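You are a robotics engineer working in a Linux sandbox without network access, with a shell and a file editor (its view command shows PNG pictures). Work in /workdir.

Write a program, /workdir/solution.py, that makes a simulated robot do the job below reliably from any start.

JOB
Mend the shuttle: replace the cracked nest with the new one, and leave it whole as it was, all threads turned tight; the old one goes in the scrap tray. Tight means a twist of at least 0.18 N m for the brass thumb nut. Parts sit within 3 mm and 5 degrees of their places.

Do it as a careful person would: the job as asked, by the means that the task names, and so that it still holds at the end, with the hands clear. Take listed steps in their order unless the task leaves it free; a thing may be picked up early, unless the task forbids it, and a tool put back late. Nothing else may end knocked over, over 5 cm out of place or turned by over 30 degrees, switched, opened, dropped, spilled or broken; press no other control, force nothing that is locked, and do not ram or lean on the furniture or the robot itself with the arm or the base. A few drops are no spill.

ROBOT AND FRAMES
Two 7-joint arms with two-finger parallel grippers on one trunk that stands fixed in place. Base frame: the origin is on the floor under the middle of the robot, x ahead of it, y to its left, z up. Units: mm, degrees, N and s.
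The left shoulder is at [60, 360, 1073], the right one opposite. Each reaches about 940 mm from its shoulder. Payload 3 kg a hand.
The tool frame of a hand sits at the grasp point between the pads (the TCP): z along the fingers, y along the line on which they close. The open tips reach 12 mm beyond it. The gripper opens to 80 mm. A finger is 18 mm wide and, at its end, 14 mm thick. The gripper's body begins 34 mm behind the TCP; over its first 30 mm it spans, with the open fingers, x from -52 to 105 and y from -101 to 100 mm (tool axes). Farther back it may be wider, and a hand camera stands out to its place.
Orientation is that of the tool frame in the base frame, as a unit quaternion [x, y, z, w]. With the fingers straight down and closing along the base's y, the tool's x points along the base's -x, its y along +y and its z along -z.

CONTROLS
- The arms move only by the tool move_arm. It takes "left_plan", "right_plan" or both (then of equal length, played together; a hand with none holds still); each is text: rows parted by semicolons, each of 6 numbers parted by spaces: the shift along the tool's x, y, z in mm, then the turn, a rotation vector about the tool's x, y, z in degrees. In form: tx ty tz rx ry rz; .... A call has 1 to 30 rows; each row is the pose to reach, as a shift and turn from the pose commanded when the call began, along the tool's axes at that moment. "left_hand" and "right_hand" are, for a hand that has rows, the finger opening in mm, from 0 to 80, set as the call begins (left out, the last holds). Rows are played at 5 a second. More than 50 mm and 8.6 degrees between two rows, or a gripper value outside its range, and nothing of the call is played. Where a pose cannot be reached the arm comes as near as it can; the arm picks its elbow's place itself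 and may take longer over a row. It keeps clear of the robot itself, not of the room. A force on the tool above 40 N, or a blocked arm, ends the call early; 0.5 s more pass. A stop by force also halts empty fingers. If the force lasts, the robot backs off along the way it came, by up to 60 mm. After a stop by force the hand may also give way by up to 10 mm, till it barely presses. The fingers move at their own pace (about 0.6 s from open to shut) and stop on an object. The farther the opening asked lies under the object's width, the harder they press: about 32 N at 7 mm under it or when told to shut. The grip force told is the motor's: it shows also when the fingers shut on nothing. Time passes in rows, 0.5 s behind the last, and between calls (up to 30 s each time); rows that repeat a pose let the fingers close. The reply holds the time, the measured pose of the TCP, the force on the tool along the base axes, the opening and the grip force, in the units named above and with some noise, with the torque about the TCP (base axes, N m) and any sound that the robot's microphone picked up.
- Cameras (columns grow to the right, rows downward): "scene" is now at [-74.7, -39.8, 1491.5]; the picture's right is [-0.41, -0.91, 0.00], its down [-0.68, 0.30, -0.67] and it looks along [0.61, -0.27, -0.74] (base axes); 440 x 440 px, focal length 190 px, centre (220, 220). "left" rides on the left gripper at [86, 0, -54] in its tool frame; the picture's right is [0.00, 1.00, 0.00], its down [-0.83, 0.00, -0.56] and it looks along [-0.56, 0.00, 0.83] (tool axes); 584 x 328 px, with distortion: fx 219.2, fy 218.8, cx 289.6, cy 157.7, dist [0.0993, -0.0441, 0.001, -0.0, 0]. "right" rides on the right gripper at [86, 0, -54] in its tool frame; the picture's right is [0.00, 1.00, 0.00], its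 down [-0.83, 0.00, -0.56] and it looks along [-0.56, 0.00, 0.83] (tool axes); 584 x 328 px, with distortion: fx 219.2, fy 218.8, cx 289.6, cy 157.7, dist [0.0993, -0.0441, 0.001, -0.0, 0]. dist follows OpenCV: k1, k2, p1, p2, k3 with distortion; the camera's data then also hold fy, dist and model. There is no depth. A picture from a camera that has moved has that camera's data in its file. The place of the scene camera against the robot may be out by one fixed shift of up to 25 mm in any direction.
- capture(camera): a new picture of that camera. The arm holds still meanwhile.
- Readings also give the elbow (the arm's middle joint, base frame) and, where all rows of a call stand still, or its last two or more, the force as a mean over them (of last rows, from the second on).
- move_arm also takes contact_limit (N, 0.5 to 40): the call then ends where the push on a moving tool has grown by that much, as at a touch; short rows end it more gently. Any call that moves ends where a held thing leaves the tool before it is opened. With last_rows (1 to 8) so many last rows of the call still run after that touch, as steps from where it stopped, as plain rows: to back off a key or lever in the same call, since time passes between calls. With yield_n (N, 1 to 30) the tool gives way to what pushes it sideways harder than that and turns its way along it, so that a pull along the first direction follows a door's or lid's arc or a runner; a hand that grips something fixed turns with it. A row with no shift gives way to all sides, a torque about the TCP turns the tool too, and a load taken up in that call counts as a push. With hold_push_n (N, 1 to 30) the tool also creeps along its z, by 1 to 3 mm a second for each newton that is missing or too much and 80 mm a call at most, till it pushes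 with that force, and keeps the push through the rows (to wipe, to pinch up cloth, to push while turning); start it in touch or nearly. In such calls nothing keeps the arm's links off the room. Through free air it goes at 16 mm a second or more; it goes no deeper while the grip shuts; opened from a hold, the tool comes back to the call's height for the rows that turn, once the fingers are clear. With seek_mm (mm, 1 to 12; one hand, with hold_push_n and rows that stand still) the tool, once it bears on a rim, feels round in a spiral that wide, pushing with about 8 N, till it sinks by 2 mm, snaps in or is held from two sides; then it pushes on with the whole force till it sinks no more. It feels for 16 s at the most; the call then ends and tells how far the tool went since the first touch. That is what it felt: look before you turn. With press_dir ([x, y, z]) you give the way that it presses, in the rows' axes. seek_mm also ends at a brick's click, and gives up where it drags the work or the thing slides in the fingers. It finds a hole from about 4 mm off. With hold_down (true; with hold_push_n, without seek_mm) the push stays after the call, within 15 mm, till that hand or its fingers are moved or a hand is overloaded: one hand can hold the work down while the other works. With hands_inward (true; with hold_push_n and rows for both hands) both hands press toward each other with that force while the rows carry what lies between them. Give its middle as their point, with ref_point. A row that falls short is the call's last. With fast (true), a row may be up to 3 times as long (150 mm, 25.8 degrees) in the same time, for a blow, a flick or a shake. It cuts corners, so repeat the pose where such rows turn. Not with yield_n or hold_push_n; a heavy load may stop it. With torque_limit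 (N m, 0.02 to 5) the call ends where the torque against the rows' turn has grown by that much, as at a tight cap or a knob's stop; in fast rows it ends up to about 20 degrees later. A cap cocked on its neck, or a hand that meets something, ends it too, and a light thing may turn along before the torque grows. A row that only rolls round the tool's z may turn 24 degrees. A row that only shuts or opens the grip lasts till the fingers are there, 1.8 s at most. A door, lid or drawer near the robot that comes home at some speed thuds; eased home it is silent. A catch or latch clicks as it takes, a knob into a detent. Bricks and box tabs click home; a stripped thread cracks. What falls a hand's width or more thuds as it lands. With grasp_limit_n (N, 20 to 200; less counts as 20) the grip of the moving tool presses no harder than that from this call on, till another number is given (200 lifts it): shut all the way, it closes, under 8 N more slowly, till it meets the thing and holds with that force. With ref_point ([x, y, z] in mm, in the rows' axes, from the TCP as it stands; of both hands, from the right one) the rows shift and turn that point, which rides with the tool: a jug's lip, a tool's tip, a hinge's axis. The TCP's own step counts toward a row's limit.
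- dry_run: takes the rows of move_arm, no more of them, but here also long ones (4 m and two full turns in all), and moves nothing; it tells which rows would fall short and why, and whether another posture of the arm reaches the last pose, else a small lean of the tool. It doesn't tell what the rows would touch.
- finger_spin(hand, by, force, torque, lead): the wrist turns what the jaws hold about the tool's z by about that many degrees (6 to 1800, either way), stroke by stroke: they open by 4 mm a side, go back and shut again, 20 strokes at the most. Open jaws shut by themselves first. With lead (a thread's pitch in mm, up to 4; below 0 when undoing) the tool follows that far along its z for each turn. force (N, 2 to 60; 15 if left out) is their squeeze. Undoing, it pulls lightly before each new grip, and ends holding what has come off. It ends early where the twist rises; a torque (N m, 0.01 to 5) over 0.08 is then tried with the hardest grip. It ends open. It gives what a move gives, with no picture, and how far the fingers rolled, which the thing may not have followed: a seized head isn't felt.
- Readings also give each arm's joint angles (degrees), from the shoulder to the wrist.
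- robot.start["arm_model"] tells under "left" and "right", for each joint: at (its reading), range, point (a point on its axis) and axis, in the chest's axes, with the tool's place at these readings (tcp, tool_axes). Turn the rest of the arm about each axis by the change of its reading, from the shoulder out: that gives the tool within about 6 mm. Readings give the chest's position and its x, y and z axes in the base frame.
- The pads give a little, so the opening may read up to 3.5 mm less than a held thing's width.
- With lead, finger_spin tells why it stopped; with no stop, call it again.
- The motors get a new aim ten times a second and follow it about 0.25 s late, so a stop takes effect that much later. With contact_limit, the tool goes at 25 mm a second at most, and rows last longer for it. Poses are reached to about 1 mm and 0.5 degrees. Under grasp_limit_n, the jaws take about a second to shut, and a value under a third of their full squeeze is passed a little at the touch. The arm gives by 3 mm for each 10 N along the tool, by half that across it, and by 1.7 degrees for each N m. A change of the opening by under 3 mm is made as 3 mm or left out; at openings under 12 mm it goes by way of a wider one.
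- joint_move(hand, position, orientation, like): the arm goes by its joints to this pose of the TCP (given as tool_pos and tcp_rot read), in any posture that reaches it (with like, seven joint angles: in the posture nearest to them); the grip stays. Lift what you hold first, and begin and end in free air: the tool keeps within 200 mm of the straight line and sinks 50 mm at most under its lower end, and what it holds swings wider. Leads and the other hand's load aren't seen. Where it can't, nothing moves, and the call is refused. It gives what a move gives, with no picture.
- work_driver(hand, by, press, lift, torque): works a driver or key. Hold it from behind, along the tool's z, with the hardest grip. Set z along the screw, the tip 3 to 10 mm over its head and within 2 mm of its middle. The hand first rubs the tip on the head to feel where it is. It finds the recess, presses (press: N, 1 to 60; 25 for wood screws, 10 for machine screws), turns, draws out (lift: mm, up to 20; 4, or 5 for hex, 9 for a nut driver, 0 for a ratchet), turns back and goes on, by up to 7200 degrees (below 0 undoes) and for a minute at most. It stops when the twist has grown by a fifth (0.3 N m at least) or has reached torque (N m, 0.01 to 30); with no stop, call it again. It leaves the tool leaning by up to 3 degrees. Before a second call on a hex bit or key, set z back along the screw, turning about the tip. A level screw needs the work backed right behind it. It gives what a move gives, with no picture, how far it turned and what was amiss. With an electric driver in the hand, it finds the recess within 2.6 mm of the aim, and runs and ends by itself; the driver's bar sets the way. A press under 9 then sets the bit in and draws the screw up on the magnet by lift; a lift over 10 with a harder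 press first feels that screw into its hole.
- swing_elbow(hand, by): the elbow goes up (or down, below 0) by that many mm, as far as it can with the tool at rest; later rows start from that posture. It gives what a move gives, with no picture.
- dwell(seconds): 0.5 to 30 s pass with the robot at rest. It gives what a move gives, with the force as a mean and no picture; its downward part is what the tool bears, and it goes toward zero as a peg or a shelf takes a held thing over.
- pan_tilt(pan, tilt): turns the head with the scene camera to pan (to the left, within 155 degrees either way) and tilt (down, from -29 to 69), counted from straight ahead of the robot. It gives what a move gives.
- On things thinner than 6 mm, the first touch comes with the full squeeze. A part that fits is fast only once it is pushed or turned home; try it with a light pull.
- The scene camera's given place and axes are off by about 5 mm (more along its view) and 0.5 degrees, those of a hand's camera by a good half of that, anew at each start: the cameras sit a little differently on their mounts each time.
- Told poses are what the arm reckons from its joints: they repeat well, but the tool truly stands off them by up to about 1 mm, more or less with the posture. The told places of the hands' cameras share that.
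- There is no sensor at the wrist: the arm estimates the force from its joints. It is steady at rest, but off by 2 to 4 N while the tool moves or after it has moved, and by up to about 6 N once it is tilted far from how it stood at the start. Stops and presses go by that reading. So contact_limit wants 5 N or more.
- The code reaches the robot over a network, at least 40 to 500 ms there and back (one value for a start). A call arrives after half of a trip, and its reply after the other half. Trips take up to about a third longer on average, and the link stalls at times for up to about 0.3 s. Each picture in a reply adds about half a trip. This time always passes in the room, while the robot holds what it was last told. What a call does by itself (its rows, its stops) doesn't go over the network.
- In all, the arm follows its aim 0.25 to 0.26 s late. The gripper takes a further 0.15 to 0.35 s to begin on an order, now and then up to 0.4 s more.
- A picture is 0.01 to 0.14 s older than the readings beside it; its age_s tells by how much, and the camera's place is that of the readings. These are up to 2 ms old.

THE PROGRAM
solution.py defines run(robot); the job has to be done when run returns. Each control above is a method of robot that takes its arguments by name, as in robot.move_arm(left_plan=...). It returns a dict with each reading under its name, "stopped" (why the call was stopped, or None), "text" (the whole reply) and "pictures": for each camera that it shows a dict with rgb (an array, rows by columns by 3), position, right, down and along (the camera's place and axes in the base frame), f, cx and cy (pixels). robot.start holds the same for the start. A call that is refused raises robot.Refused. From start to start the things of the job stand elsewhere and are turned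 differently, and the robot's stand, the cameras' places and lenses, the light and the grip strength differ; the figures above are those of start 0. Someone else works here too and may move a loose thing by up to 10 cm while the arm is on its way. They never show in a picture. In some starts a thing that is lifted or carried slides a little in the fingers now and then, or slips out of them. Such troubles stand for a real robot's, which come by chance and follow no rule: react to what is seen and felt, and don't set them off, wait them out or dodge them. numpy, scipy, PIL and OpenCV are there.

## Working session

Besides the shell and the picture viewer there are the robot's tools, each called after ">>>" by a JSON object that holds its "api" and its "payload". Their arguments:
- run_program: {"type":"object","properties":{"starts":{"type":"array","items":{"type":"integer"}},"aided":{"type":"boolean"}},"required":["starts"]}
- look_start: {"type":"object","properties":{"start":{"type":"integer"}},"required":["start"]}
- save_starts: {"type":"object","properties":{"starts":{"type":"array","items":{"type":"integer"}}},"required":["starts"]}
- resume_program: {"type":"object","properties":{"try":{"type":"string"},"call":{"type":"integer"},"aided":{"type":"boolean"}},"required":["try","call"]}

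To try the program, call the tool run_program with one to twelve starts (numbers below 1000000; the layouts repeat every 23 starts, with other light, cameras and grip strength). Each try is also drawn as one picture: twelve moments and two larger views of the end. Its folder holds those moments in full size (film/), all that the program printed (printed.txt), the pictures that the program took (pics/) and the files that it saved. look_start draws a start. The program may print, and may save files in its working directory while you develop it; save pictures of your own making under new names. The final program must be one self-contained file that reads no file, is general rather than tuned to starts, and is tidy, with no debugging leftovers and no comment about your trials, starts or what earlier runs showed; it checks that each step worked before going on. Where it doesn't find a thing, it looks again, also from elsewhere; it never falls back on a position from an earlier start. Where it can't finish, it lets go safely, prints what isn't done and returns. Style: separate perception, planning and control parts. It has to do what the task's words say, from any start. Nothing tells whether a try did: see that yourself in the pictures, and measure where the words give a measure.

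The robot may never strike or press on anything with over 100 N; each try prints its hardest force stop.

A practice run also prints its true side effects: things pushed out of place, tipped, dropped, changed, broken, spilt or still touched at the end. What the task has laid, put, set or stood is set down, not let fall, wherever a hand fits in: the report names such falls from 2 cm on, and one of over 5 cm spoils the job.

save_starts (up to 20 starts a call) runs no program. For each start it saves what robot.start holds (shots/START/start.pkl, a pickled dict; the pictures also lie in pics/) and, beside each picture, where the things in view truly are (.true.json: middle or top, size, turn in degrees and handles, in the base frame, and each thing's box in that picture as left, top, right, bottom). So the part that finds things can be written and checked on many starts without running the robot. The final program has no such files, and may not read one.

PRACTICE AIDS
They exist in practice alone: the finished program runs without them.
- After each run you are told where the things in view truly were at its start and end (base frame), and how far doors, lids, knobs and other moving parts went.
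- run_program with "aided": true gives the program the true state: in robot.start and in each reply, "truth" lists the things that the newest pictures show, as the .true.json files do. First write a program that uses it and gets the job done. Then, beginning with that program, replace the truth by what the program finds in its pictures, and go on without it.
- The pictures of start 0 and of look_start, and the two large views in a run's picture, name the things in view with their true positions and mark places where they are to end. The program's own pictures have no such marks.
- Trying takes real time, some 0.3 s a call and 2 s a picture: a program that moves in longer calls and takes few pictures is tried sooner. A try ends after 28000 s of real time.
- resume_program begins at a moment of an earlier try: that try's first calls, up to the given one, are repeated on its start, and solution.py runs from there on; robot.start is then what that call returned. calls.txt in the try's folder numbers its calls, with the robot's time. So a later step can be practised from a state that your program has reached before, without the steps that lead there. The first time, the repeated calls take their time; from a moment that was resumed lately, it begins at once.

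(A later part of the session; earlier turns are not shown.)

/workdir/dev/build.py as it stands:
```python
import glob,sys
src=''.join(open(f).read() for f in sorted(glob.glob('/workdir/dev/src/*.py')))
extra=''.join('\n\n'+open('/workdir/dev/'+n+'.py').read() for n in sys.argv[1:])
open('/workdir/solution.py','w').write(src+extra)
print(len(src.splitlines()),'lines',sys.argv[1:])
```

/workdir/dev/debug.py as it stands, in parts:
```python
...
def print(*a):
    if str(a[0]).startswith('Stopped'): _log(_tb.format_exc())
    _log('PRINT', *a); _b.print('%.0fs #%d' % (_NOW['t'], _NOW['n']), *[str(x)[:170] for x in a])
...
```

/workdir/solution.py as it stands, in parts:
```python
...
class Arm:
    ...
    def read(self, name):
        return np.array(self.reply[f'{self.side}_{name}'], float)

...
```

>>> {"api": "run_program", "payload": {"starts": [312,313,314,315,316,317,318,319,320,321,322,323], "aided": false}}

```text
start 312: the program ran to its end; ended at 853 s after 393 calls; force stops 1, the hardest at 40 N; side effects: none; picture: runs/056_start312/film.png
truly, at the start (base frame, mm): new nest middle [691.0, -343.0, 732.0], turned 171.0 degrees; brass thumb nut middle [770.0, -207.0, 765.0], turned -90.0 degrees; brass thumb nut middle [770.0, -283.0, 765.0], turned -90.0 degrees; cracked nest middle [770.0, -245.0, 744.0], turned -90.0 degrees; scrap tray top [655.0, -38.0, 724.0], turned -86.0 degrees; scrap tray middle [655.0, -38.0, 740.0], turned -86.0 degrees; power lever middle [772.0, 257.0, 811.0], turned to -22.0 degrees (shut -22.0, open 22.0); white plug middle [651.0, 142.0, 726.0], turned -180.0 degrees; white plug middle [605.0, 142.0, 726.0], turned 180.0 degrees; green test lead middle [791.0, 106.0, 722.0]; white test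 lead middle [628.0, 259.0, 722.0]; green plug middle [908.0, 83.0, 726.0], turned -90.0 degrees; green plug middle [908.0, 129.0, 726.0], turned -90.0 degrees
truly, at the end (base frame, mm): new nest middle [770.0, -245.0, 744.0], turned 90.0 degrees; brass thumb nut middle [770.0, -207.0, 765.0], turned 72.0 degrees; brass thumb nut middle [770.0, -283.0, 765.0], turned 28.0 degrees; cracked nest middle [653.0, -38.0, 736.0], turned -177.0 degrees; scrap tray top [655.0, -38.0, 724.0], turned -86.0 degrees; scrap tray middle [655.0, -38.0, 740.0], turned -86.0 degrees; white test lead middle [628.0, 259.0, 722.0]; white plug middle [605.0, 142.0, 726.0], turned 180.0 degrees; power lever middle [772.0, 257.0, 811.0], turned to -22.0 degrees (shut -22.0, open 22.0); white plug middle [651.0, 142.0, 726.0], turned -180.0 degrees; green test lead middle [791.0, 106.0, 722.0]
truly, parts that move: power lever turns from -22 (shut) to 22 (open) degrees: -22 at the start, -22 to -22 on the way, -22 at the end
Trouble: the first nut slipped out of the fingers
Trouble: the new nest slipped out of the fingers
Trouble: the new nest slipped out of the fingers
Trouble: the new nest slipped out of the fingers
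The shuttle is mended.

start 313: the program ran to its end; ended at 623 s after 266 calls; force stops 0; side effects: none; picture: runs/056_start313/film.png
truly, at the start (base frame, mm): new nest middle [644.0, -236.0, 732.0], turned 57.0 degrees; brass thumb nut middle [770.0, -207.0, 765.0], turned -90.0 degrees; brass thumb nut middle [770.0, -283.0, 765.0], turned -90.0 degrees; cracked nest middle [770.0, -245.0, 744.0], turned -90.0 degrees; scrap tray top [783.0, -3.0, 724.0], turned -84.0 degrees; white plug middle [605.0, 142.0, 726.0], turned 180.0 degrees; white plug middle [651.0, 142.0, 726.0], turned -180.0 degrees
truly, at the end (base frame, mm): new nest middle [770.0, -245.0, 744.0], turned 89.0 degrees; brass thumb nut middle [770.0, -207.0, 765.0], turned 99.0 degrees; brass thumb nut middle [770.0, -283.0, 765.0], turned 26.0 degrees; cracked nest middle [772.0, -4.0, 736.0], turned -174.0 degrees; scrap tray top [783.0, -3.0, 724.0], turned -84.0 degrees; scrap tray middle [783.0, -3.0, 740.0], turned -84.0 degrees; white test lead middle [628.0, 259.0, 722.0]; white plug middle [605.0, 142.0, 726.0], turned 180.0 degrees; power lever middle [772.0, 257.0, 811.0], turned to -22.0 degrees (shut -22.0, open 22.0); white plug middle [651.0, 142.0, 726.0], turned -180.0 degrees; green test lead middle [791.0, 106.0, 722.0]
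truly, parts that move: power lever turns from -22 (shut) to 22 (open) degrees: -22 at the start, -22 to -22 on the way, -22 at the end
The shuttle is mended.

start 314: the program ran to its end; ended at 811 s after 362 calls; force stops 0; side effects: none; picture: runs/056_start314/film.png
truly, at the start (base frame, mm): new nest middle [878.0, -218.0, 732.0], turned 40.0 degrees; brass thumb nut middle [770.0, -207.0, 765.0], turned -90.0 degrees; brass thumb nut middle [770.0, -283.0, 765.0], turned -90.0 degrees; cracked nest middle [770.0, -245.0, 744.0], turned -90.0 degrees; scrap tray top [732.0, -29.0, 724.0], turned -52.0 degrees; white plug middle [605.0, 142.0, 726.0], turned 180.0 degrees; white plug middle [651.0, 142.0, 726.0], turned -180.0 degrees; white test lead middle [628.0, 259.0, 722.0]; scrap tray middle [732.0, -29.0, 740.0], turned -52.0 degrees; power lever middle [772.0, 257.0, 811.0], turned to -22.0 degrees (shut -22.0, open 22.0); green test lead middle [791.0, 106.0, 722.0]
truly, at the end (base frame, mm): new nest middle [770.0, -245.0, 744.0], turned 90.0 degrees; brass thumb nut middle [770.0, -207.0, 765.0], turned -154.0 degrees; brass thumb nut middle [770.0, -283.0, 765.0], turned 27.0 degrees; cracked nest middle [731.0, -30.0, 736.0], turned 38.0 degrees; scrap tray top [732.0, -29.0, 724.0], turned -52.0 degrees; scrap tray middle [732.0, -29.0, 740.0], turned -52.0 degrees; white test lead middle [628.0, 259.0, 722.0]; white plug middle [605.0, 142.0, 726.0], turned 180.0 degrees; power lever middle [772.0, 257.0, 811.0], turned to -22.0 degrees (shut -22.0, open 22.0); white plug middle [651.0, 142.0, 726.0], turned -180.0 degrees; green test lead middle [791.0, 106.0, 722.0]
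truly, parts that move: power lever turns from -22 (shut) to 22 (open) degrees: -22 at the start, -22 to -22 on the way, -22 at the end
Trouble: the first nut slipped out of the fingers
Trouble: the second nut slipped out of the fingers
Trouble: the new nest slipped out of the fingers
The shuttle is mended.

start 315: the program ran to its end; ended at 588 s after 311 calls; force stops 1, the hardest at 40 N; side effects: none; picture: runs/056_start315/film.png
truly, at the start (base frame, mm): new nest middle [709.0, -411.0, 732.0], turned 169.0 degrees; brass thumb nut middle [770.0, -207.0, 765.0], turned -90.0 degrees; brass thumb nut middle [770.0, -283.0, 765.0], turned -90.0 degrees; cracked nest middle [770.0, -245.0, 744.0], turned -90.0 degrees; scrap tray top [700.0, -30.0, 724.0], turned -71.0 degrees; white plug middle [605.0, 142.0, 726.0], turned 180.0 degrees; white plug middle [651.0, 142.0, 726.0], turned -180.0 degrees
truly, at the end (base frame, mm): new nest middle [770.0, -245.0, 744.0], turned -90.0 degrees; brass thumb nut middle [770.0, -207.0, 765.0], turned 21.0 degrees; brass thumb nut middle [770.0, -283.0, 765.0], turned 68.0 degrees; cracked nest middle [710.0, -27.0, 736.0], turned -161.0 degrees; scrap tray top [700.0, -30.0, 724.0], turned -71.0 degrees; scrap tray middle [700.0, -30.0, 740.0], turned -71.0 degrees; white test lead middle [628.0, 259.0, 722.0]; leaflet middle [954.0, -210.0, 853.0], turned -93.0 degrees; white plug middle [605.0, 142.0, 726.0], turned 180.0 degrees; power lever middle [772.0, 257.0, 811.0], turned to -22.0 degrees (shut -22.0, open 22.0); white plug middle [651.0, 142.0, 726.0], turned -180.0 degrees; green test lead middle [791.0, 106.0, 722.0]
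truly, parts that move: power lever turns from -22 (shut) to 22 (open) degrees: -22 at the start, -22 to -22 on the way, -22 at the end
Trouble: the first nut slipped out of the fingers
The shuttle is mended.

start 316: the program ran to its end; ended at 509 s after 276 calls; force stops 0; side effects: none; picture: runs/056_start316/film.png
truly, at the start (base frame, mm): new nest middle [900.0, -343.0, 732.0], turned -128.0 degrees; brass thumb nut middle [770.0, -207.0, 765.0], turned -90.0 degrees; brass thumb nut middle [770.0, -283.0, 765.0], turned -90.0 degrees; cracked nest middle [770.0, -245.0, 744.0], turned -90.0 degrees; scrap tray top [678.0, -37.0, 724.0], turned -69.0 degrees; white plug middle [605.0, 142.0, 726.0], turned 180.0 degrees; white plug middle [651.0, 142.0, 726.0], turned -180.0 degrees; scrap tray middle [678.0, -37.0, 740.0], turned -69.0 degrees
truly, at the end (base frame, mm): new nest middle [770.0, -245.0, 744.0], turned -90.0 degrees; brass thumb nut middle [770.0, -207.0, 765.0], turned 77.0 degrees; brass thumb nut middle [770.0, -283.0, 765.0], turned 19.0 degrees; cracked nest middle [676.0, -38.0, 736.0], turned -159.0 degrees; scrap tray top [678.0, -37.0, 724.0], turned -69.0 degrees; scrap tray middle [678.0, -37.0, 740.0], turned -69.0 degrees; white test lead middle [628.0, 259.0, 722.0]; white plug middle [605.0, 142.0, 726.0], turned 180.0 degrees; power lever middle [772.0, 257.0, 811.0], turned to -22.0 degrees (shut -22.0, open 22.0); white plug middle [651.0, 142.0, 726.0], turned -180.0 degrees; green test lead middle [791.0, 106.0, 722.0]
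truly, parts that move: power lever turns from -22 (shut) to 22 (open) degrees: -22 at the start, -22 to -22 on the way, -22 at the end
The shuttle is mended.

start 317: the program ran to its end; ended at 543 s after 281 calls; force stops 0; side effects: none; picture: runs/056_start317/film.png
truly, at the start (base frame, mm): new nest middle [658.0, -394.0, 732.0], turned 20.0 degrees; brass thumb nut middle [770.0, -257.0, 765.0], turned -90.0 degrees; brass thumb nut middle [770.0, -333.0, 765.0], turned -90.0 degrees; cracked nest middle [770.0, -295.0, 744.0], turned -90.0 degrees; scrap tray top [712.0, -42.0, 724.0], turned -94.0 degrees; white plug middle [605.0, 92.0, 726.0], turned 180.0 degrees; white plug middle [651.0, 92.0, 726.0], turned -180.0 degrees; white test lead middle [628.0, 209.0, 722.0]; scrap tray middle [712.0, -42.0, 740.0], turned -94.0 degrees; power lever middle [772.0, 207.0, 811.0], turned to -22.0 degrees (shut -22.0, open 22.0); green test lead middle [791.0, 56.0, 722.0]
truly, at the end (base frame, mm): new nest middle [770.0, -295.0, 744.0], turned 90.0 degrees; brass thumb nut middle [770.0, -257.0, 765.0], turned 100.0 degrees; brass thumb nut middle [770.0, -333.0, 765.0], turned 83.0 degrees; cracked nest middle [711.0, -41.0, 736.0], turned 176.0 degrees; scrap tray top [712.0, -42.0, 724.0], turned -94.0 degrees; scrap tray middle [712.0, -42.0, 740.0], turned -94.0 degrees; white test lead middle [628.0, 209.0, 722.0]; white plug middle [651.0, 92.0, 726.0], turned -180.0 degrees; white plug middle [605.0, 92.0, 726.0], turned 180.0 degrees; power lever middle [772.0, 207.0, 811.0], turned to -22.0 degrees (shut -22.0, open 22.0); green test lead middle [791.0, 56.0, 722.0]; leaflet middle [979.0, -267.0, 853.0],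 turned -98.0 degrees; green plug middle [908.0, 33.0, 726.0], turned -90.0 degrees
truly, parts that move: power lever turns from -22 (shut) to 22 (open) degrees: -22 at the start, -22 to -22 on the way, -22 at the end
Trouble: the second nut has moved
The shuttle is mended.

start 318: the program ran to its end; ended at 514 s after 268 calls; force stops 1, the hardest at 40 N; side effects: none; picture: runs/056_start318/film.png
truly, at the start (base frame, mm): new nest middle [653.0, -299.0, 732.0], turned -91.0 degrees; brass thumb nut middle [770.0, -207.0, 765.0], turned -90.0 degrees; brass thumb nut middle [770.0, -283.0, 765.0], turned -90.0 degrees; cracked nest middle [770.0, -245.0, 744.0], turned -90.0 degrees; scrap tray top [713.0, -6.0, 724.0], turned -100.0 degrees; white plug middle [605.0, 142.0, 726.0], turned 180.0 degrees; white plug middle [651.0, 142.0, 726.0], turned -180.0 degrees; white test lead middle [628.0, 259.0, 722.0]; scrap tray middle [713.0, -6.0, 740.0], turned -100.0 degrees; power lever middle [772.0, 257.0, 811.0], turned to -22.0 degrees (shut -22.0, open 22.0); green test lead middle [791.0, 106.0, 722.0]
truly, at the end (base frame, mm): new nest middle [770.0, -245.0, 744.0], turned 90.0 degrees; brass thumb nut middle [770.0, -207.0, 765.0], turned 81.0 degrees; brass thumb nut middle [770.0, -283.0, 765.0], turned 21.0 degrees; cracked nest middle [711.0, -6.0, 736.0], turned 170.0 degrees; scrap tray top [713.0, -6.0, 724.0], turned -100.0 degrees; scrap tray middle [713.0, -6.0, 740.0], turned -100.0 degrees; white test lead middle [628.0, 259.0, 722.0]; white plug middle [605.0, 142.0, 726.0], turned 180.0 degrees; power lever middle [772.0, 257.0, 811.0], turned to -22.0 degrees (shut -22.0, open 22.0); white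 plug middle [651.0, 142.0, 726.0], turned -180.0 degrees; green test lead middle [791.0, 106.0, 722.0]
truly, parts that move: power lever turns from -22 (shut) to 22 (open) degrees: -22 at the start, -22 to -22 on the way, -22 at the end
The shuttle is mended.

start 319: the program ran to its end; ended at 493 s after 274 calls; force stops 0; side effects: none; picture: runs/056_start319/film.png
truly, at the start (base frame, mm): new nest middle [810.0, -433.0, 732.0], turned -138.0 degrees; brass thumb nut middle [770.0, -207.0, 765.0], turned -90.0 degrees; brass thumb nut middle [770.0, -283.0, 765.0], turned -90.0 degrees; cracked nest middle [770.0, -245.0, 744.0], turned -90.0 degrees; scrap tray top [680.0, -40.0, 724.0], turned -93.0 degrees; white plug middle [605.0, 142.0, 726.0], turned 180.0 degrees; white plug middle [651.0, 142.0, 726.0], turned -180.0 degrees; scrap tray middle [680.0, -40.0, 740.0], turned -93.0 degrees
truly, at the end (base frame, mm): new nest middle [770.0, -245.0, 744.0], turned -90.0 degrees; brass thumb nut middle [770.0, -207.0, 765.0], turned 19.0 degrees; brass thumb nut middle [770.0, -283.0, 765.0], turned 38.0 degrees; cracked nest middle [679.0, -40.0, 736.0], turned 176.0 degrees; scrap tray top [680.0, -40.0, 724.0], turned -93.0 degrees; scrap tray middle [680.0, -40.0, 740.0], turned -93.0 degrees; white test lead middle [628.0, 259.0, 722.0]; power lever middle [772.0, 257.0, 811.0], turned to -22.0 degrees (shut -22.0, open 22.0); white plug middle [605.0, 142.0, 726.0], turned 180.0 degrees; white plug middle [651.0, 142.0, 726.0], turned -180.0 degrees; green test lead middle [791.0, 106.0, 722.0]; leaflet middle [1035.0, -204.0, 853.0], turned -100.0 degrees
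truly, parts that move: power lever turns from -22 (shut) to 22 (open) degrees: -22 at the start, -22 to -22 on the way, -22 at the end
The shuttle is mended.

start 320: the program ran to its end; ended at 648 s after 291 calls; force stops 0; side effects: none; picture: runs/056_start320/film.png
truly, at the start (base frame, mm): new nest middle [809.0, -463.0, 732.0], turned 6.0 degrees; brass thumb nut middle [770.0, -257.0, 765.0], turned -90.0 degrees; brass thumb nut middle [770.0, -333.0, 765.0], turned -90.0 degrees; cracked nest middle [770.0, -295.0, 744.0], turned -90.0 degrees; scrap tray top [660.0, -59.0, 724.0], turned -90.0 degrees; white plug middle [605.0, 92.0, 726.0], turned 180.0 degrees; white plug middle [651.0, 92.0, 726.0], turned -180.0 degrees; scrap tray middle [660.0, -59.0, 740.0], turned -90.0 degrees; power lever middle [772.0, 207.0, 811.0], turned to -22.0 degrees (shut -22.0, open 22.0); white test lead middle [628.0, 209.0, 722.0]; green test lead middle [791.0, 56.0, 722.0]
truly, at the end (base frame, mm): new nest middle [770.0, -295.0, 744.0], turned 90.0 degrees; brass thumb nut middle [770.0, -257.0, 765.0], turned 22.0 degrees; brass thumb nut middle [770.0, -333.0, 765.0], turned 78.0 degrees; cracked nest middle [660.0, -58.0, 736.0], turned 180.0 degrees; scrap tray top [660.0, -59.0, 724.0], turned -90.0 degrees; scrap tray middle [660.0, -59.0, 740.0], turned -90.0 degrees; white test lead middle [628.0, 209.0, 722.0]; white plug middle [651.0, 92.0, 726.0], turned -180.0 degrees; white plug middle [605.0, 92.0, 726.0], turned 180.0 degrees; power lever middle [772.0, 207.0, 811.0], turned to -22.0 degrees (shut -22.0, open 22.0); green test lead middle [791.0, 56.0, 722.0]; green plug middle [908.0, 33.0, 726.0],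 turned -90.0 degrees
truly, parts that move: power lever turns from -22 (shut) to 22 (open) degrees: -22 at the start, -22 to -22 on the way, -22 at the end
Trouble: the first nut slipped out of the fingers
The shuttle is mended.

start 321: the program ran to its end; ended at 752 s after 326 calls; force stops 0; side effects: none; picture: runs/056_start321/film.png
truly, at the start (base frame, mm): new nest middle [740.0, -429.0, 732.0], turned -45.0 degrees; brass thumb nut middle [770.0, -207.0, 765.0], turned -90.0 degrees; brass thumb nut middle [770.0, -283.0, 765.0], turned -90.0 degrees; cracked nest middle [770.0, -245.0, 744.0], turned -90.0 degrees; scrap tray top [683.0, 5.0, 724.0], turned -93.0 degrees; scrap tray middle [683.0, 5.0, 740.0], turned -93.0 degrees; white plug middle [605.0, 142.0, 726.0], turned 180.0 degrees; white plug middle [651.0, 142.0, 726.0], turned -180.0 degrees; power lever middle [772.0, 257.0, 811.0], turned to -22.0 degrees (shut -22.0, open 22.0); white test lead middle [628.0, 259.0, 722.0]; green test lead middle [791.0, 106.0, 722.0]
truly, at the end (base frame, mm): new nest middle [770.0, -245.0, 744.0], turned 89.0 degrees; brass thumb nut middle [770.0, -207.0, 765.0], turned 160.0 degrees; brass thumb nut middle [770.0, -283.0, 765.0], turned 22.0 degrees; cracked nest middle [681.0, 5.0, 736.0], turned 177.0 degrees; scrap tray top [683.0, 5.0, 724.0], turned -93.0 degrees; scrap tray middle [683.0, 5.0, 740.0], turned -93.0 degrees; white test lead middle [628.0, 259.0, 722.0]; white plug middle [605.0, 142.0, 726.0], turned 180.0 degrees; power lever middle [772.0, 257.0, 811.0], turned to -22.0 degrees (shut -22.0, open 22.0); white plug middle [651.0, 142.0, 726.0], turned -180.0 degrees; green test lead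 middle [791.0, 106.0, 722.0]
truly, parts that move: power lever turns from -22 (shut) to 22 (open) degrees: -22 at the start, -22 to -22 on the way, -22 at the end
Trouble: the old nest slipped out of the fingers
Trouble: the second nut slipped out of the fingers
The shuttle is mended.

start 322: the program ran to its end; ended at 502 s after 263 calls; force stops 0; side effects: none; picture: runs/056_start322/film.png
truly, at the start (base frame, mm): new nest middle [642.0, -404.0, 732.0], turned 47.0 degrees; brass thumb nut middle [770.0, -207.0, 765.0], turned -90.0 degrees; brass thumb nut middle [770.0, -283.0, 765.0], turned -90.0 degrees; cracked nest middle [770.0, -245.0, 744.0], turned -90.0 degrees; scrap tray top [716.0, 1.0, 724.0], turned -91.0 degrees; white plug middle [605.0, 142.0, 726.0], turned 180.0 degrees; white plug middle [651.0, 142.0, 726.0], turned -180.0 degrees; power lever middle [772.0, 257.0, 811.0], turned to -22.0 degrees (shut -22.0, open 22.0); white test lead middle [628.0, 259.0, 722.0]; scrap tray middle [716.0, 1.0, 740.0], turned -91.0 degrees; green test lead middle [791.0, 106.0, 722.0]
truly, at the end (base frame, mm): new nest middle [770.0, -245.0, 744.0], turned 90.0 degrees; brass thumb nut middle [770.0, -207.0, 765.0], turned 79.0 degrees; brass thumb nut middle [770.0, -283.0, 765.0], turned 81.0 degrees; cracked nest middle [715.0, 2.0, 736.0], turned 179.0 degrees; scrap tray top [716.0, 1.0, 724.0], turned -91.0 degrees; scrap tray middle [716.0, 1.0, 740.0], turned -91.0 degrees; white test lead middle [628.0, 259.0, 722.0]; power lever middle [772.0, 257.0, 811.0], turned to -22.0 degrees (shut -22.0, open 22.0); white plug middle [605.0, 142.0, 726.0], turned 180.0 degrees; white plug middle [651.0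, 142.0, 726.0], turned -180.0 degrees; green test lead middle [791.0, 106.0, 722.0]; leaflet middle [1034.0, -202.0, 853.0], turned -72.0 degrees
truly, parts that move: power lever turns from -22 (shut) to 22 (open) degrees: -22 at the start, -22 to -22 on the way, -22 at the end
The shuttle is mended.

start 323: the program ran to its end; ended at 559 s after 312 calls; force stops 0; side effects: none; picture: runs/056_start323/film.png
truly, at the start (base frame, mm): new nest middle [824.0, -380.0, 732.0], turned 61.0 degrees; brass thumb nut middle [770.0, -207.0, 765.0], turned -90.0 degrees; brass thumb nut middle [770.0, -283.0, 765.0], turned -90.0 degrees; cracked nest middle [770.0, -245.0, 744.0], turned -90.0 degrees; scrap tray top [695.0, -41.0, 724.0], turned -89.0 degrees; scrap tray middle [695.0, -41.0, 740.0], turned -89.0 degrees; white plug middle [605.0, 142.0, 726.0], turned 180.0 degrees; white plug middle [651.0, 142.0, 726.0], turned -180.0 degrees; power lever middle [772.0, 257.0, 811.0], turned to -22.0 degrees (shut -22.0, open 22.0); green test lead middle [791.0, 106.0, 722.0]; white test lead middle [628.0, 259.0, 722.0]; green plug middle [908.0, 83.0, 726.0], turned -90.0 degrees; green plug middle [908.0, 129.0, 726.0], turned -90.0 degrees
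truly, at the end (base frame, mm): new nest middle [770.0, -245.0, 744.0], turned 90.0 degrees; brass thumb nut middle [770.0, -207.0, 765.0], turned 24.0 degrees; brass thumb nut middle [770.0, -283.0, 765.0], turned 28.0 degrees; cracked nest middle [693.0, -41.0, 736.0], turned 166.0 degrees; scrap tray top [695.0, -41.0, 724.0], turned -89.0 degrees; scrap tray middle [695.0, -41.0, 740.0], turned -89.0 degrees; white test lead middle [628.0, 259.0, 722.0]; white plug middle [605.0, 142.0, 726.0], turned 180.0 degrees; power lever middle [772.0, 257.0, 811.0], turned to -22.0 degrees (shut -22.0, open 22.0); white plug middle [651.0, 142.0, 726.0], turned -180.0 degrees; green test lead middle [791.0, 106.0, 722.0]
truly, parts that move: power lever turns from -22 (shut) to 22 (open) degrees: -22 at the start, -22 to -22 on the way, -22 at the end
The shuttle is mended.
```

```bash
cd /workdir; python dev/build.py debug
```

```text
2067 lines ['debug']
```

>>> {"api": "run_program", "payload": {"starts": [318,315,216,221], "aided": true}}

```text
start 318: the program ran to its end; ended at 509 s after 266 calls; force stops 0; side effects: none; picture: runs/057_start318/film.png
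truly, at the start (base frame, mm): new nest middle [653.0, -299.0, 732.0], turned -91.0 degrees; brass thumb nut middle [770.0, -207.0, 765.0], turned -90.0 degrees; brass thumb nut middle [770.0, -283.0, 765.0], turned -90.0 degrees; cracked nest middle [770.0, -245.0, 744.0], turned -90.0 degrees; scrap tray top [713.0, -6.0, 724.0], turned -100.0 degrees; white plug middle [605.0, 142.0, 726.0], turned 180.0 degrees; white plug middle [651.0, 142.0, 726.0], turned -180.0 degrees; white test lead middle [628.0, 259.0, 722.0]; scrap tray middle [713.0, -6.0, 740.0], turned -100.0 degrees; power lever middle [772.0, 257.0, 811.0], turned to -22.0 degrees (shut -22.0, open 22.0); green test lead middle [791.0, 106.0, 722.0]
truly, at the end (base frame, mm): new nest middle [770.0, -245.0, 744.0], turned 90.0 degrees; brass thumb nut middle [770.0, -207.0, 765.0], turned 84.0 degrees; brass thumb nut middle [770.0, -283.0, 765.0], turned 22.0 degrees; cracked nest middle [712.0, -6.0, 736.0], turned 170.0 degrees; scrap tray top [713.0, -6.0, 724.0], turned -100.0 degrees; scrap tray middle [713.0, -6.0, 740.0], turned -100.0 degrees; white test lead middle [628.0, 259.0, 722.0]; white plug middle [605.0, 142.0, 726.0], turned 180.0 degrees; power lever middle [772.0, 257.0, 811.0], turned to -22.0 degrees (shut -22.0, open 22.0); white plug middle [651.0, 142.0, 726.0], turned -180.0 degrees; green test lead middle [791.0, 106.0, 722.0]
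truly, parts that move: power lever turns from -22 (shut) to 22 (open) degrees: -22 at the start, -22 to -22 on the way, -22 at the end
509s #266 The shuttle is mended.

start 315: the program ran to its end; ended at 499 s after 260 calls; force stops 0; side effects: none; picture: runs/057_start315/film.png
truly, at the start (base frame, mm): new nest middle [709.0, -411.0, 732.0], turned 169.0 degrees; brass thumb nut middle [770.0, -207.0, 765.0], turned -90.0 degrees; brass thumb nut middle [770.0, -283.0, 765.0], turned -90.0 degrees; cracked nest middle [770.0, -245.0, 744.0], turned -90.0 degrees; scrap tray top [700.0, -30.0, 724.0], turned -71.0 degrees; white plug middle [605.0, 142.0, 726.0], turned 180.0 degrees; white plug middle [651.0, 142.0, 726.0], turned -180.0 degrees
truly, at the end (base frame, mm): new nest middle [770.0, -245.0, 744.0], turned -90.0 degrees; brass thumb nut middle [770.0, -207.0, 765.0], turned 22.0 degrees; brass thumb nut middle [770.0, -283.0, 765.0], turned 37.0 degrees; cracked nest middle [700.0, -30.0, 736.0], turned -161.0 degrees; scrap tray top [700.0, -30.0, 724.0], turned -71.0 degrees; scrap tray middle [700.0, -30.0, 740.0], turned -71.0 degrees; white test lead middle [628.0, 259.0, 722.0]; leaflet middle [954.0, -210.0, 853.0], turned -93.0 degrees; white plug middle [605.0, 142.0, 726.0], turned 180.0 degrees; power lever middle [772.0, 257.0, 811.0], turned to -22.0 degrees (shut -22.0, open 22.0); white plug middle [651.0, 142.0, 726.0], turned -180.0 degrees; green test lead middle [791.0, 106.0, 722.0]
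truly, parts that move: power lever turns from -22 (shut) to 22 (open) degrees: -22 at the start, -22 to -22 on the way, -22 at the end
499s #260 The shuttle is mended.

start 216: the program ran to its end; ended at 530 s after 281 calls; force stops 0; side effects: none; picture: runs/057_start216/film.png
truly, at the start (base frame, mm): new nest middle [694.0, -470.0, 732.0], turned 29.0 degrees; brass thumb nut middle [770.0, -207.0, 765.0], turned -90.0 degrees; brass thumb nut middle [770.0, -283.0, 765.0], turned -90.0 degrees; cracked nest middle [770.0, -245.0, 744.0], turned -90.0 degrees; scrap tray top [703.0, -32.0, 724.0], turned -70.0 degrees; scrap tray middle [703.0, -32.0, 740.0], turned -70.0 degrees; white plug middle [651.0, 142.0, 726.0], turned -180.0 degrees; green test lead middle [791.0, 106.0, 722.0]; white plug middle [605.0, 142.0, 726.0], turned 180.0 degrees; power lever middle [772.0, 257.0, 811.0], turned to -22.0 degrees (shut -22.0, open 22.0); green plug middle [908.0, 83.0, 726.0], turned -90.0 degrees; green plug middle [908.0, 129.0, 726.0], turned -90.0 degrees; white test lead middle [628.0, 259.0, 722.0]; leaflet middle [1022.0, -214.0, 853.0], turned -79.0 degrees
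truly, at the end (base frame, mm): new nest middle [771.0, -245.0, 744.0], turned -90.0 degrees; brass thumb nut middle [770.0, -207.0, 765.0], turned 22.0 degrees; brass thumb nut middle [770.0, -283.0, 765.0], turned 103.0 degrees; cracked nest middle [718.0, -27.0, 736.0], turned -160.0 degrees; scrap tray top [703.0, -32.0, 724.0], turned -70.0 degrees; scrap tray middle [703.0, -32.0, 740.0], turned -70.0 degrees; white test lead middle [628.0, 259.0, 722.0]; white plug middle [605.0, 142.0, 726.0], turned 180.0 degrees; power lever middle [772.0, 257.0, 811.0], turned to -22.0 degrees (shut -22.0, open 22.0); white plug middle [651.0, 142.0, 726.0], turned -180.0 degrees; green test lead middle [791.0, 106.0, 722.0]; leaflet middle [1022.0, -214.0, 853.0], turned -79.0 degrees
truly, parts that move: power lever turns from -22 (shut) to 22 (open) degrees: -22 at the start, -22 to -22 on the way, -22 at the end
291s #158 Trouble: the first nut slipped out of the fingers
530s #281 The shuttle is mended.

start 221: the program ran to its end; ended at 628 s after 273 calls; force stops 0; side effects: none; picture: runs/057_start221/film.png
truly, at the start (base frame, mm): new nest middle [644.0, -236.0, 732.0], turned 57.0 degrees; brass thumb nut middle [770.0, -207.0, 765.0], turned -90.0 degrees; brass thumb nut middle [770.0, -283.0, 765.0], turned -90.0 degrees; cracked nest middle [770.0, -245.0, 744.0], turned -90.0 degrees; scrap tray top [783.0, -3.0, 724.0], turned -84.0 degrees; white plug middle [605.0, 142.0, 726.0], turned 180.0 degrees; white plug middle [651.0, 142.0, 726.0], turned -180.0 degrees; white test lead middle [628.0, 259.0, 722.0]; power lever middle [772.0, 257.0, 811.0], turned to -22.0 degrees (shut -22.0, open 22.0); scrap tray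 middle [783.0, -3.0, 740.0], turned -84.0 degrees; green test lead middle [791.0, 106.0, 722.0]
truly, at the end (base frame, mm): new nest middle [770.0, -245.0, 744.0], turned 90.0 degrees; brass thumb nut middle [770.0, -207.0, 765.0], turned 95.0 degrees; brass thumb nut middle [770.0, -283.0, 765.0], turned 23.0 degrees; cracked nest middle [772.0, -4.0, 736.0], turned -174.0 degrees; scrap tray top [783.0, -3.0, 724.0], turned -84.0 degrees; scrap tray middle [783.0, -3.0, 740.0], turned -84.0 degrees; white test lead middle [628.0, 259.0, 722.0]; white plug middle [605.0, 142.0, 726.0], turned 180.0 degrees; power lever middle [772.0, 257.0, 811.0], turned to -22.0 degrees (shut -22.0, open 22.0); white plug middle [651.0, 142.0, 726.0], turned -180.0 degrees; green test lead middle [791.0, 106.0, 722.0]
truly, parts that move: power lever turns from -22 (shut) to 22 (open) degrees: -22 at the start, -22 to -22 on the way, -22 at the end
628s #273 The shuttle is mended.
```

```bash
cd /workdir; cp tmp/final_v2.py solution.py; grep -hoE "stopped in row [0-9]+ \(right hand\): [^;]*" runs/0[345]*/log.txt | sed -E 's/stopped in row [0-9]+ \(right hand\): //; s/[0-9.]+/N/g' | sort | uniq -c | sort -rn
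```

```text
   1302 the force on the tool changed by as much as was asked
    662 the torque grew by the amount asked
     39 the held thing left the tool
     19 the force on the tool passed its limit at N N (the readings are from after the stop)
      8 it sank and bears again, or is held from two sides
      4 the arm was blocked (forearm on something outside)
      1 it sank and bears again, o
```

```bash
cd /workdir; md5sum solution.py; python - <<'E'
import glob,re
for f in sorted(glob.glob('runs/0[2345]*/log.txt')):
    L=open(f).read().split('\n'); step=''
    for i,l in enumerate(L):
        m=re.match(r'\s*[\d.]+ #\d+ ([A-Z_]{3,}.*)',l)
        if m and not m.group(1).startswith('PRINT'): step=m.group(1)
        if 'passed its limit' in l:
            s=re.sub(r' +',' ',l); s=re.sub(r'j3,4.*?stopped in','',s); s=re.sub(r'\(right hand\).*at ','',s); s=re.sub(r'\(the read.*','',s)
            print(f.split('/')[1],step[:22],'|',s[:170])
E
```

```text
fe2f2ee7f832b80f308cce44b032651c  solution.py
022_start17 PICK_UP old nest |  572.3 #272 move_ plan=2 -> [ 770.5 -208.3 779.4] [-96.2 -0.3 -0. ] w 27.0 g 39.1 F [3.7, 1.5, -2.7] Tz 0.0  row 2 40 N 
022_start17 PICK_UP old nest |  572.3 #272 PRINT Trouble: stopped in row 2 40 N 
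022_start9 PICK_UP old nest |  519.9 #243 move_ plan=2 -> [ 770.1 -206.6 778.1] [-95.7 -0.2 -0. ] w 27.0 g 34.6 F [2.0, 0.9, -3.6] Tz 0.09  row 2 40 N 
022_start9 PICK_UP old nest |  519.9 #243 PRINT Trouble: stopped in row 2 40 N 
025_start8 NIP_UP first nut -100  |  377.8 #197 move_ plan=4 torque_limit=0.54 -> [ 769.5 -283. 770.5] [38.4 -0.9 -0.1] w 26.9 g 40.0 F [-0.8, -0.5, -0.6] Tz 0.38  row 3 40 N 
026_start32 NIP_UP first nut -100  |  733.3 #347 move_ plan=4 torque_limit=0.54 -> [ 769.9 -283.1 771. ] [41.4 0. -0.3] w 26.7 g 34.6 F [-1.7, 1.3, 3.1] Tz 0.27  row 3 40 N 
027_start28 TIGHTEN first nut |  789.7 #464 move_ plan=10 torque_limit=0.3 -> [ 769.9 -283. 770.3] [99.5 -0.1 -0.1] w 26.6 g 31.1 F [-2.6, 2.0, 0.1] Tz -0.02  row 3 40 N 
031_start6 NIP_UP second nut -100 |  685.0 #311 move_ plan=4 torque_limit=0.54 -> [ 770.3 -256.9 770.9] [28.4 0. 0.1] w 26.6 g 42.1 F [-0.2, -0.9, 2.0] Tz 0.3  row 3 40 N 
032_start110 NIP_UP first nut -100  |  414.8 #187 move_ plan=4 torque_limit=0.54 -> [ 770.7 -332.6 771. ] [35.9 -0.1 0.1] w 26.6 g 41.8 F [-0.1, -0.7, 0.6] Tz 0.24  row 3 40 N 
035_start115 NIP_UP first nut -100  |  415.6 #191 move_ plan=4 torque_limit=0.54 -> [ 769.8 -282.9 770.4] [46.5 0. -0.3] w 26.7 g 35.5 F [-2.0, -0.2, 2.4] Tz 0.33  row 2 40 N 
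035_start121 TIGHTEN second nut |  552.7 #249 move_ plan=10 torque_limit=0.3 -> [ 771. -259. 771.9] [-68.2 0.4 0. ] w 26.9 g 38.5 F [-1.2, 1.7, 0.4] Tz 0.1  row 10 40 N 
035_start121 NIP_UP second nut -100 |  558.1 #252 move_ plan=4 torque_limit=0.54 -> [ 769.5 -257.8 772.2] [23.3 -0.5 -0. ] w 26.9 g 37.7 F [-1.5, 0.9, -0.3] Tz 0.26  row 3 40 N 
036_start127 UNSCREW first nut |  30.7 #21 move_ plan=2 hand=0.0 -> [ 769.9 -285.9 778.5] [-99.9 0. -0.2] w 26.6 g 42.9 F [-1.1, -0.3, -0.3] Tz 0.06  row 2 40 N 
036_start127 UNSCREW first nut |  30.7 #21 PRINT Trouble: stopped in row 2 40 N 
036_start131 NIP_UP first nut -100  | 1139.9 #417 move_ plan=4 torque_limit=0.54 -> [ 770.9 -282.7 772.5] [41.4 -0.4 0.2] w 26.8 g 38.4 F [-2.7, -2.4, 1.7] Tz 0.12  row 3 40 N 
036_start134 SEEK |  528.4 #232 move_ plan=1 hand=52.0 -> [ 768.2 -245. 744.3] [88.4 -0.1 -0.2] w 51.6 g 0.0 F [-1.5, 0.9, 2.1] Tz 0.03  row 1 40 N 
036_start134 SEEK |  528.4 #232 PRINT Trouble: stopped in row 1 40 N 
036_start134 NIP_UP first nut -100  |  711.4 #313 move_ plan=4 torque_limit=0.54 -> [ 769.8 -283.6 770.5] [46.2 0.2 -0.1] w 26.7 g 28.6 F [0.0, 1.6, 1.0] Tz 0.07  row 2 40 N 
047_start1165 NIP_UP second nut -100 |  515.9 #254 move_ plan=4 torque_limit=0.54 -> [ 770.3 -207. 770.9] [39.9 -0.5 0. ] w 26.6 g 41.9 F [2.2, -1.0, -0.1] Tz -0.1  row 3 40 N 
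047_start127 NIP_UP second nut -100 |  506.4 #267 move_ plan=4 torque_limit=0.54 -> [ 770.4 -207.2 772.7] [45.2 -0.2 -0.2] w 26.6 g 42.6 F [1.6, -1.1, 0.5] Tz 0.16  row 2 40 N 
049_start171 PICK_UP new nest |  334.6 #141 move_ plan=2 hand=0.0 -> [ 642.8 -497.2 748.6] [-71.6 -29.5 0.1] w 41.6 g 39.4 F [-0.7, 0.1, -0.4] Tz -0.05  row 1 40 N 
049_start171 PICK_UP new nest |  334.6 #141 PRINT Trouble: stopped in row 1 40 N 
050_start186 PICK_UP second nut |  293.2 #134 move_ plan=2 contact_limit=8 -> [ 638.1 -146.1 745.7] [90. 10.4 0.3] w 36.9 g 0.0 F [-0.8, 0.9, 1.8] Tz 0.01  row 2 40 N 
050_start188 NIP_UP second nut -100 |  698.4 #323 move_ plan=4 torque_limit=0.54 -> [ 770.3 -255.8 771.4] [45.2 -0.1 -0.1] w 27.0 g 35.5 F [0.3, -2.5, 1.3] Tz 0.11  row 2 40 N 
053_start219 NIP_UP first nut -100  |  674.1 #294 move_ plan=4 torque_limit=0.54 -> [ 769.7 -283. 770.7] [44.7 0.1 -0. ] w 26.5 g 36.6 F [-0.8, -1.4, 0.1] Tz 0.21  row 2 40 N 
053_start242 NIP_UP first nut -100  |  684.0 #328 move_ plan=4 torque_limit=0.54 -> [ 771.1 -282.7 771.6] [23.4 -0.2 -0.1] w 26.9 g 40.3 F [-0.5, -1.8, -0.1] Tz 0.21  row 3 40 N 
```

>>> {"api": "run_program", "payload": {"starts": [324,325,326,327,328,329], "aided": false}}

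```text
start 324: the program ran to its end; ended at 523 s after 273 calls; force stops 0; side effects: none; picture: runs/058_start324/film.png
truly, at the start (base frame, mm): new nest middle [692.0, -368.0, 732.0], turned -85.0 degrees; brass thumb nut middle [770.0, -207.0, 765.0], turned -90.0 degrees; brass thumb nut middle [770.0, -283.0, 765.0], turned -90.0 degrees; cracked nest middle [770.0, -245.0, 744.0], turned -90.0 degrees; scrap tray top [750.0, -14.0, 724.0], turned -90.0 degrees; white plug middle [605.0, 142.0, 726.0], turned 180.0 degrees; white plug middle [651.0, 142.0, 726.0], turned -180.0 degrees; scrap tray middle [750.0, -14.0, 740.0], turned -90.0 degrees; white test lead middle [628.0, 259.0, 722.0]; power lever middle [772.0, 257.0, 811.0], turned to -22.0 degrees (shut -22.0, open 22.0); green test lead middle [791.0, 106.0, 722.0]
truly, at the end (base frame, mm): new nest middle [770.0, -245.0, 744.0], turned 90.0 degrees; brass thumb nut middle [770.0, -207.0, 765.0], turned 92.0 degrees; brass thumb nut middle [770.0, -283.0, 765.0], turned 81.0 degrees; cracked nest middle [748.0, -14.0, 736.0], turned -180.0 degrees; scrap tray top [750.0, -14.0, 724.0], turned -90.0 degrees; scrap tray middle [750.0, -14.0, 740.0], turned -90.0 degrees; white test lead middle [628.0, 259.0, 722.0]; white plug middle [605.0, 142.0, 726.0], turned 180.0 degrees; power lever middle [772.0, 257.0, 811.0], turned to -22.0 degrees (shut -22.0, open 22.0); white plug middle [651.0, 142.0, 726.0], turned -180.0 degrees; green test lead middle [791.0, 106.0, 722.0]; leaflet middle [1028.0, -219.0, 853.0], turned -76.0 degrees
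truly, parts that move: power lever turns from -22 (shut) to 22 (open) degrees: -22 at the start, -22 to -22 on the way, -22 at the end
The shuttle is mended.

start 325: the program ran to its end; ended at 512 s after 259 calls; force stops 0; side effects: none; picture: runs/058_start325/film.png
truly, at the start (base frame, mm): new nest middle [650.0, -316.0, 732.0], turned 109.0 degrees; brass thumb nut middle [770.0, -257.0, 765.0], turned -90.0 degrees; brass thumb nut middle [770.0, -333.0, 765.0], turned -90.0 degrees; cracked nest middle [770.0, -295.0, 744.0], turned -90.0 degrees; scrap tray top [715.0, -65.0, 724.0], turned -85.0 degrees; white plug middle [605.0, 92.0, 726.0], turned 180.0 degrees; white plug middle [651.0, 92.0, 726.0], turned -180.0 degrees; white test lead middle [628.0, 209.0, 722.0]; power lever middle [772.0, 207.0, 811.0], turned to -22.0 degrees (shut -22.0, open 22.0); scrap tray middle [715.0, -65.0, 740.0], turned -85.0 degrees; green test lead middle [791.0, 56.0, 722.0]
truly, at the end (base frame, mm): new nest middle [770.0, -295.0, 744.0], turned -90.0 degrees; brass thumb nut middle [770.0, -257.0, 765.0], turned 94.0 degrees; brass thumb nut middle [770.0, -333.0, 765.0], turned 24.0 degrees; cracked nest middle [715.0, -65.0, 736.0], turned -174.0 degrees; scrap tray top [715.0, -64.0, 724.0], turned -85.0 degrees; scrap tray middle [715.0, -64.0, 740.0], turned -85.0 degrees; white test lead middle [628.0, 209.0, 722.0]; white plug middle [651.0, 92.0, 726.0], turned -180.0 degrees; white plug middle [605.0, 92.0, 726.0], turned 180.0 degrees; power lever middle [772.0, 207.0, 811.0], turned to -22.0 degrees (shut -22.0, open 22.0); green test lead middle [791.0, 56.0, 722.0]; green plug middle [908.0, 33.0, 726.0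], turned -90.0 degrees; leaflet middle [1043.0, -235.0, 853.0], turned -109.0 degrees
truly, parts that move: power lever turns from -22 (shut) to 22 (open) degrees: -22 at the start, -22 to -22 on the way, -22 at the end
The shuttle is mended.

start 326: the program ran to its end; ended at 514 s after 271 calls; force stops 0; side effects: none; picture: runs/058_start326/film.png
truly, at the start (base frame, mm): new nest middle [864.0, -220.0, 732.0], turned -114.0 degrees; brass thumb nut middle [770.0, -257.0, 765.0], turned -90.0 degrees; brass thumb nut middle [770.0, -333.0, 765.0], turned -90.0 degrees; cracked nest middle [770.0, -295.0, 744.0], turned -90.0 degrees; scrap tray top [672.0, -58.0, 724.0], turned -81.0 degrees; white plug middle [605.0, 92.0, 726.0], turned 180.0 degrees; white plug middle [651.0, 92.0, 726.0], turned -180.0 degrees
truly, at the end (base frame, mm): new nest middle [770.0, -295.0, 744.0], turned -90.0 degrees; brass thumb nut middle [770.0, -257.0, 765.0], turned 19.0 degrees; brass thumb nut middle [770.0, -333.0, 765.0], turned 35.0 degrees; cracked nest middle [672.0, -58.0, 736.0], turned -171.0 degrees; scrap tray top [672.0, -58.0, 724.0], turned -81.0 degrees; scrap tray middle [672.0, -58.0, 740.0], turned -81.0 degrees; white test lead middle [628.0, 209.0, 722.0]; white plug middle [651.0, 92.0, 726.0], turned -180.0 degrees; white plug middle [605.0, 92.0, 726.0], turned 180.0 degrees; power lever middle [772.0, 207.0, 811.0], turned to -22.0 degrees (shut -22.0, open 22.0); green test lead middle [791.0, 56.0, 722.0]; green plug middle [908.0, 33.0, 726.0], turned -90.0 degrees
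truly, parts that move: power lever turns from -22 (shut) to 22 (open) degrees: -22 at the start, -22 to -22 on the way, -22 at the end
The shuttle is mended.

start 327: the program ran to its end; ended at 535 s after 261 calls; force stops 0; side effects: none; picture: runs/058_start327/film.png
truly, at the start (base frame, mm): new nest middle [743.0, -422.0, 732.0], turned 33.0 degrees; brass thumb nut middle [770.0, -207.0, 765.0], turned -90.0 degrees; brass thumb nut middle [770.0, -283.0, 765.0], turned -90.0 degrees; cracked nest middle [770.0, -245.0, 744.0], turned -90.0 degrees; scrap tray top [682.0, -30.0, 724.0], turned -103.0 degrees; white plug middle [605.0, 142.0, 726.0], turned 180.0 degrees; white plug middle [651.0, 142.0, 726.0], turned -180.0 degrees
truly, at the end (base frame, mm): new nest middle [770.0, -245.0, 744.0], turned 90.0 degrees; brass thumb nut middle [770.0, -207.0, 765.0], turned 77.0 degrees; brass thumb nut middle [770.0, -283.0, 765.0], turned 32.0 degrees; cracked nest middle [681.0, -29.0, 736.0], turned 167.0 degrees; scrap tray top [682.0, -30.0, 724.0], turned -103.0 degrees; scrap tray middle [682.0, -30.0, 740.0], turned -103.0 degrees; white test lead middle [628.0, 259.0, 722.0]; white plug middle [605.0, 142.0, 726.0], turned 180.0 degrees; power lever middle [772.0, 257.0, 811.0], turned to -22.0 degrees (shut -22.0, open 22.0); white plug middle [651.0, 142.0, 726.0], turned -180.0 degrees; green test lead middle [791.0, 106.0, 722.0]
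truly, parts that move: power lever turns from -22 (shut) to 22 (open) degrees: -22 at the start, -22 to -22 on the way, -22 at the end
The shuttle is mended.

start 328: the program ran to its end; ended at 562 s after 271 calls; force stops 0; side effects: none; picture: runs/058_start328/film.png
truly, at the start (base frame, mm): new nest middle [661.0, -352.0, 732.0], turned 17.0 degrees; brass thumb nut middle [770.0, -257.0, 765.0], turned -90.0 degrees; brass thumb nut middle [770.0, -333.0, 765.0], turned -90.0 degrees; cracked nest middle [770.0, -295.0, 744.0], turned -90.0 degrees; scrap tray top [723.0, -58.0, 724.0], turned -97.0 degrees; white plug middle [605.0, 92.0, 726.0], turned 180.0 degrees; white plug middle [651.0, 92.0, 726.0], turned -180.0 degrees
truly, at the end (base frame, mm): new nest middle [770.0, -295.0, 744.0], turned 90.0 degrees; brass thumb nut middle [770.0, -257.0, 765.0], turned 21.0 degrees; brass thumb nut middle [770.0, -333.0, 765.0], turned 20.0 degrees; cracked nest middle [722.0, -58.0, 736.0], turned 173.0 degrees; scrap tray top [723.0, -58.0, 724.0], turned -97.0 degrees; scrap tray middle [723.0, -58.0, 740.0], turned -97.0 degrees; white test lead middle [628.0, 209.0, 722.0]; white plug middle [651.0, 92.0, 726.0], turned -180.0 degrees; white plug middle [605.0, 92.0, 726.0], turned 180.0 degrees; power lever middle [772.0, 207.0, 811.0], turned to -22.0 degrees (shut -22.0, open 22.0); green test lead middle [791.0, 56.0, 722.0]; green plug middle [908.0, 33.0, 726.0], turned -90.0 degrees
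truly, parts that move: power lever turns from -22 (shut) to 22 (open) degrees: -22 at the start, -22 to -22 on the way, -22 at the end
The shuttle is mended.

start 329: the program ran to its end; ended at 484 s after 262 calls; force stops 0; side effects: none; picture: runs/058_start329/film.png
truly, at the start (base frame, mm): new nest middle [760.0, -374.0, 732.0], turned -178.0 degrees; brass thumb nut middle [770.0, -207.0, 765.0], turned -90.0 degrees; brass thumb nut middle [770.0, -283.0, 765.0], turned -90.0 degrees; cracked nest middle [770.0, -245.0, 744.0], turned -90.0 degrees; scrap tray top [735.0, -14.0, 724.0], turned -103.0 degrees; white plug middle [605.0, 142.0, 726.0], turned 180.0 degrees; white plug middle [651.0, 142.0, 726.0], turned -180.0 degrees; white test lead middle [628.0, 259.0, 722.0]; scrap tray middle [735.0, -14.0, 740.0], turned -103.0 degrees; power lever middle [772.0, 257.0, 811.0], turned to -22.0 degrees (shut -22.0, open 22.0); green test lead middle [791.0, 106.0, 722.0]
truly, at the end (base frame, mm): new nest middle [770.0, -245.0, 744.0], turned -90.0 degrees; brass thumb nut middle [770.0, -207.0, 765.0], turned 20.0 degrees; brass thumb nut middle [770.0, -283.0, 765.0], turned 24.0 degrees; cracked nest middle [735.0, -13.0, 736.0], turned 168.0 degrees; scrap tray top [735.0, -14.0, 724.0], turned -103.0 degrees; scrap tray middle [735.0, -14.0, 740.0], turned -103.0 degrees; white test lead middle [628.0, 259.0, 722.0]; white plug middle [605.0, 142.0, 726.0], turned 180.0 degrees; power lever middle [772.0, 257.0, 811.0], turned to -22.0 degrees (shut -22.0, open 22.0); white plug middle [651.0, 142.0, 726.0], turned -180.0 degrees; leaflet middle [998.0, -167.0, 853.0], turned -91.0 degrees; green test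 lead middle [791.0, 106.0, 722.0]
truly, parts that move: power lever turns from -22 (shut) to 22 (open) degrees: -22 at the start, -22 to -22 on the way, -22 at the end
The shuttle is mended.
```

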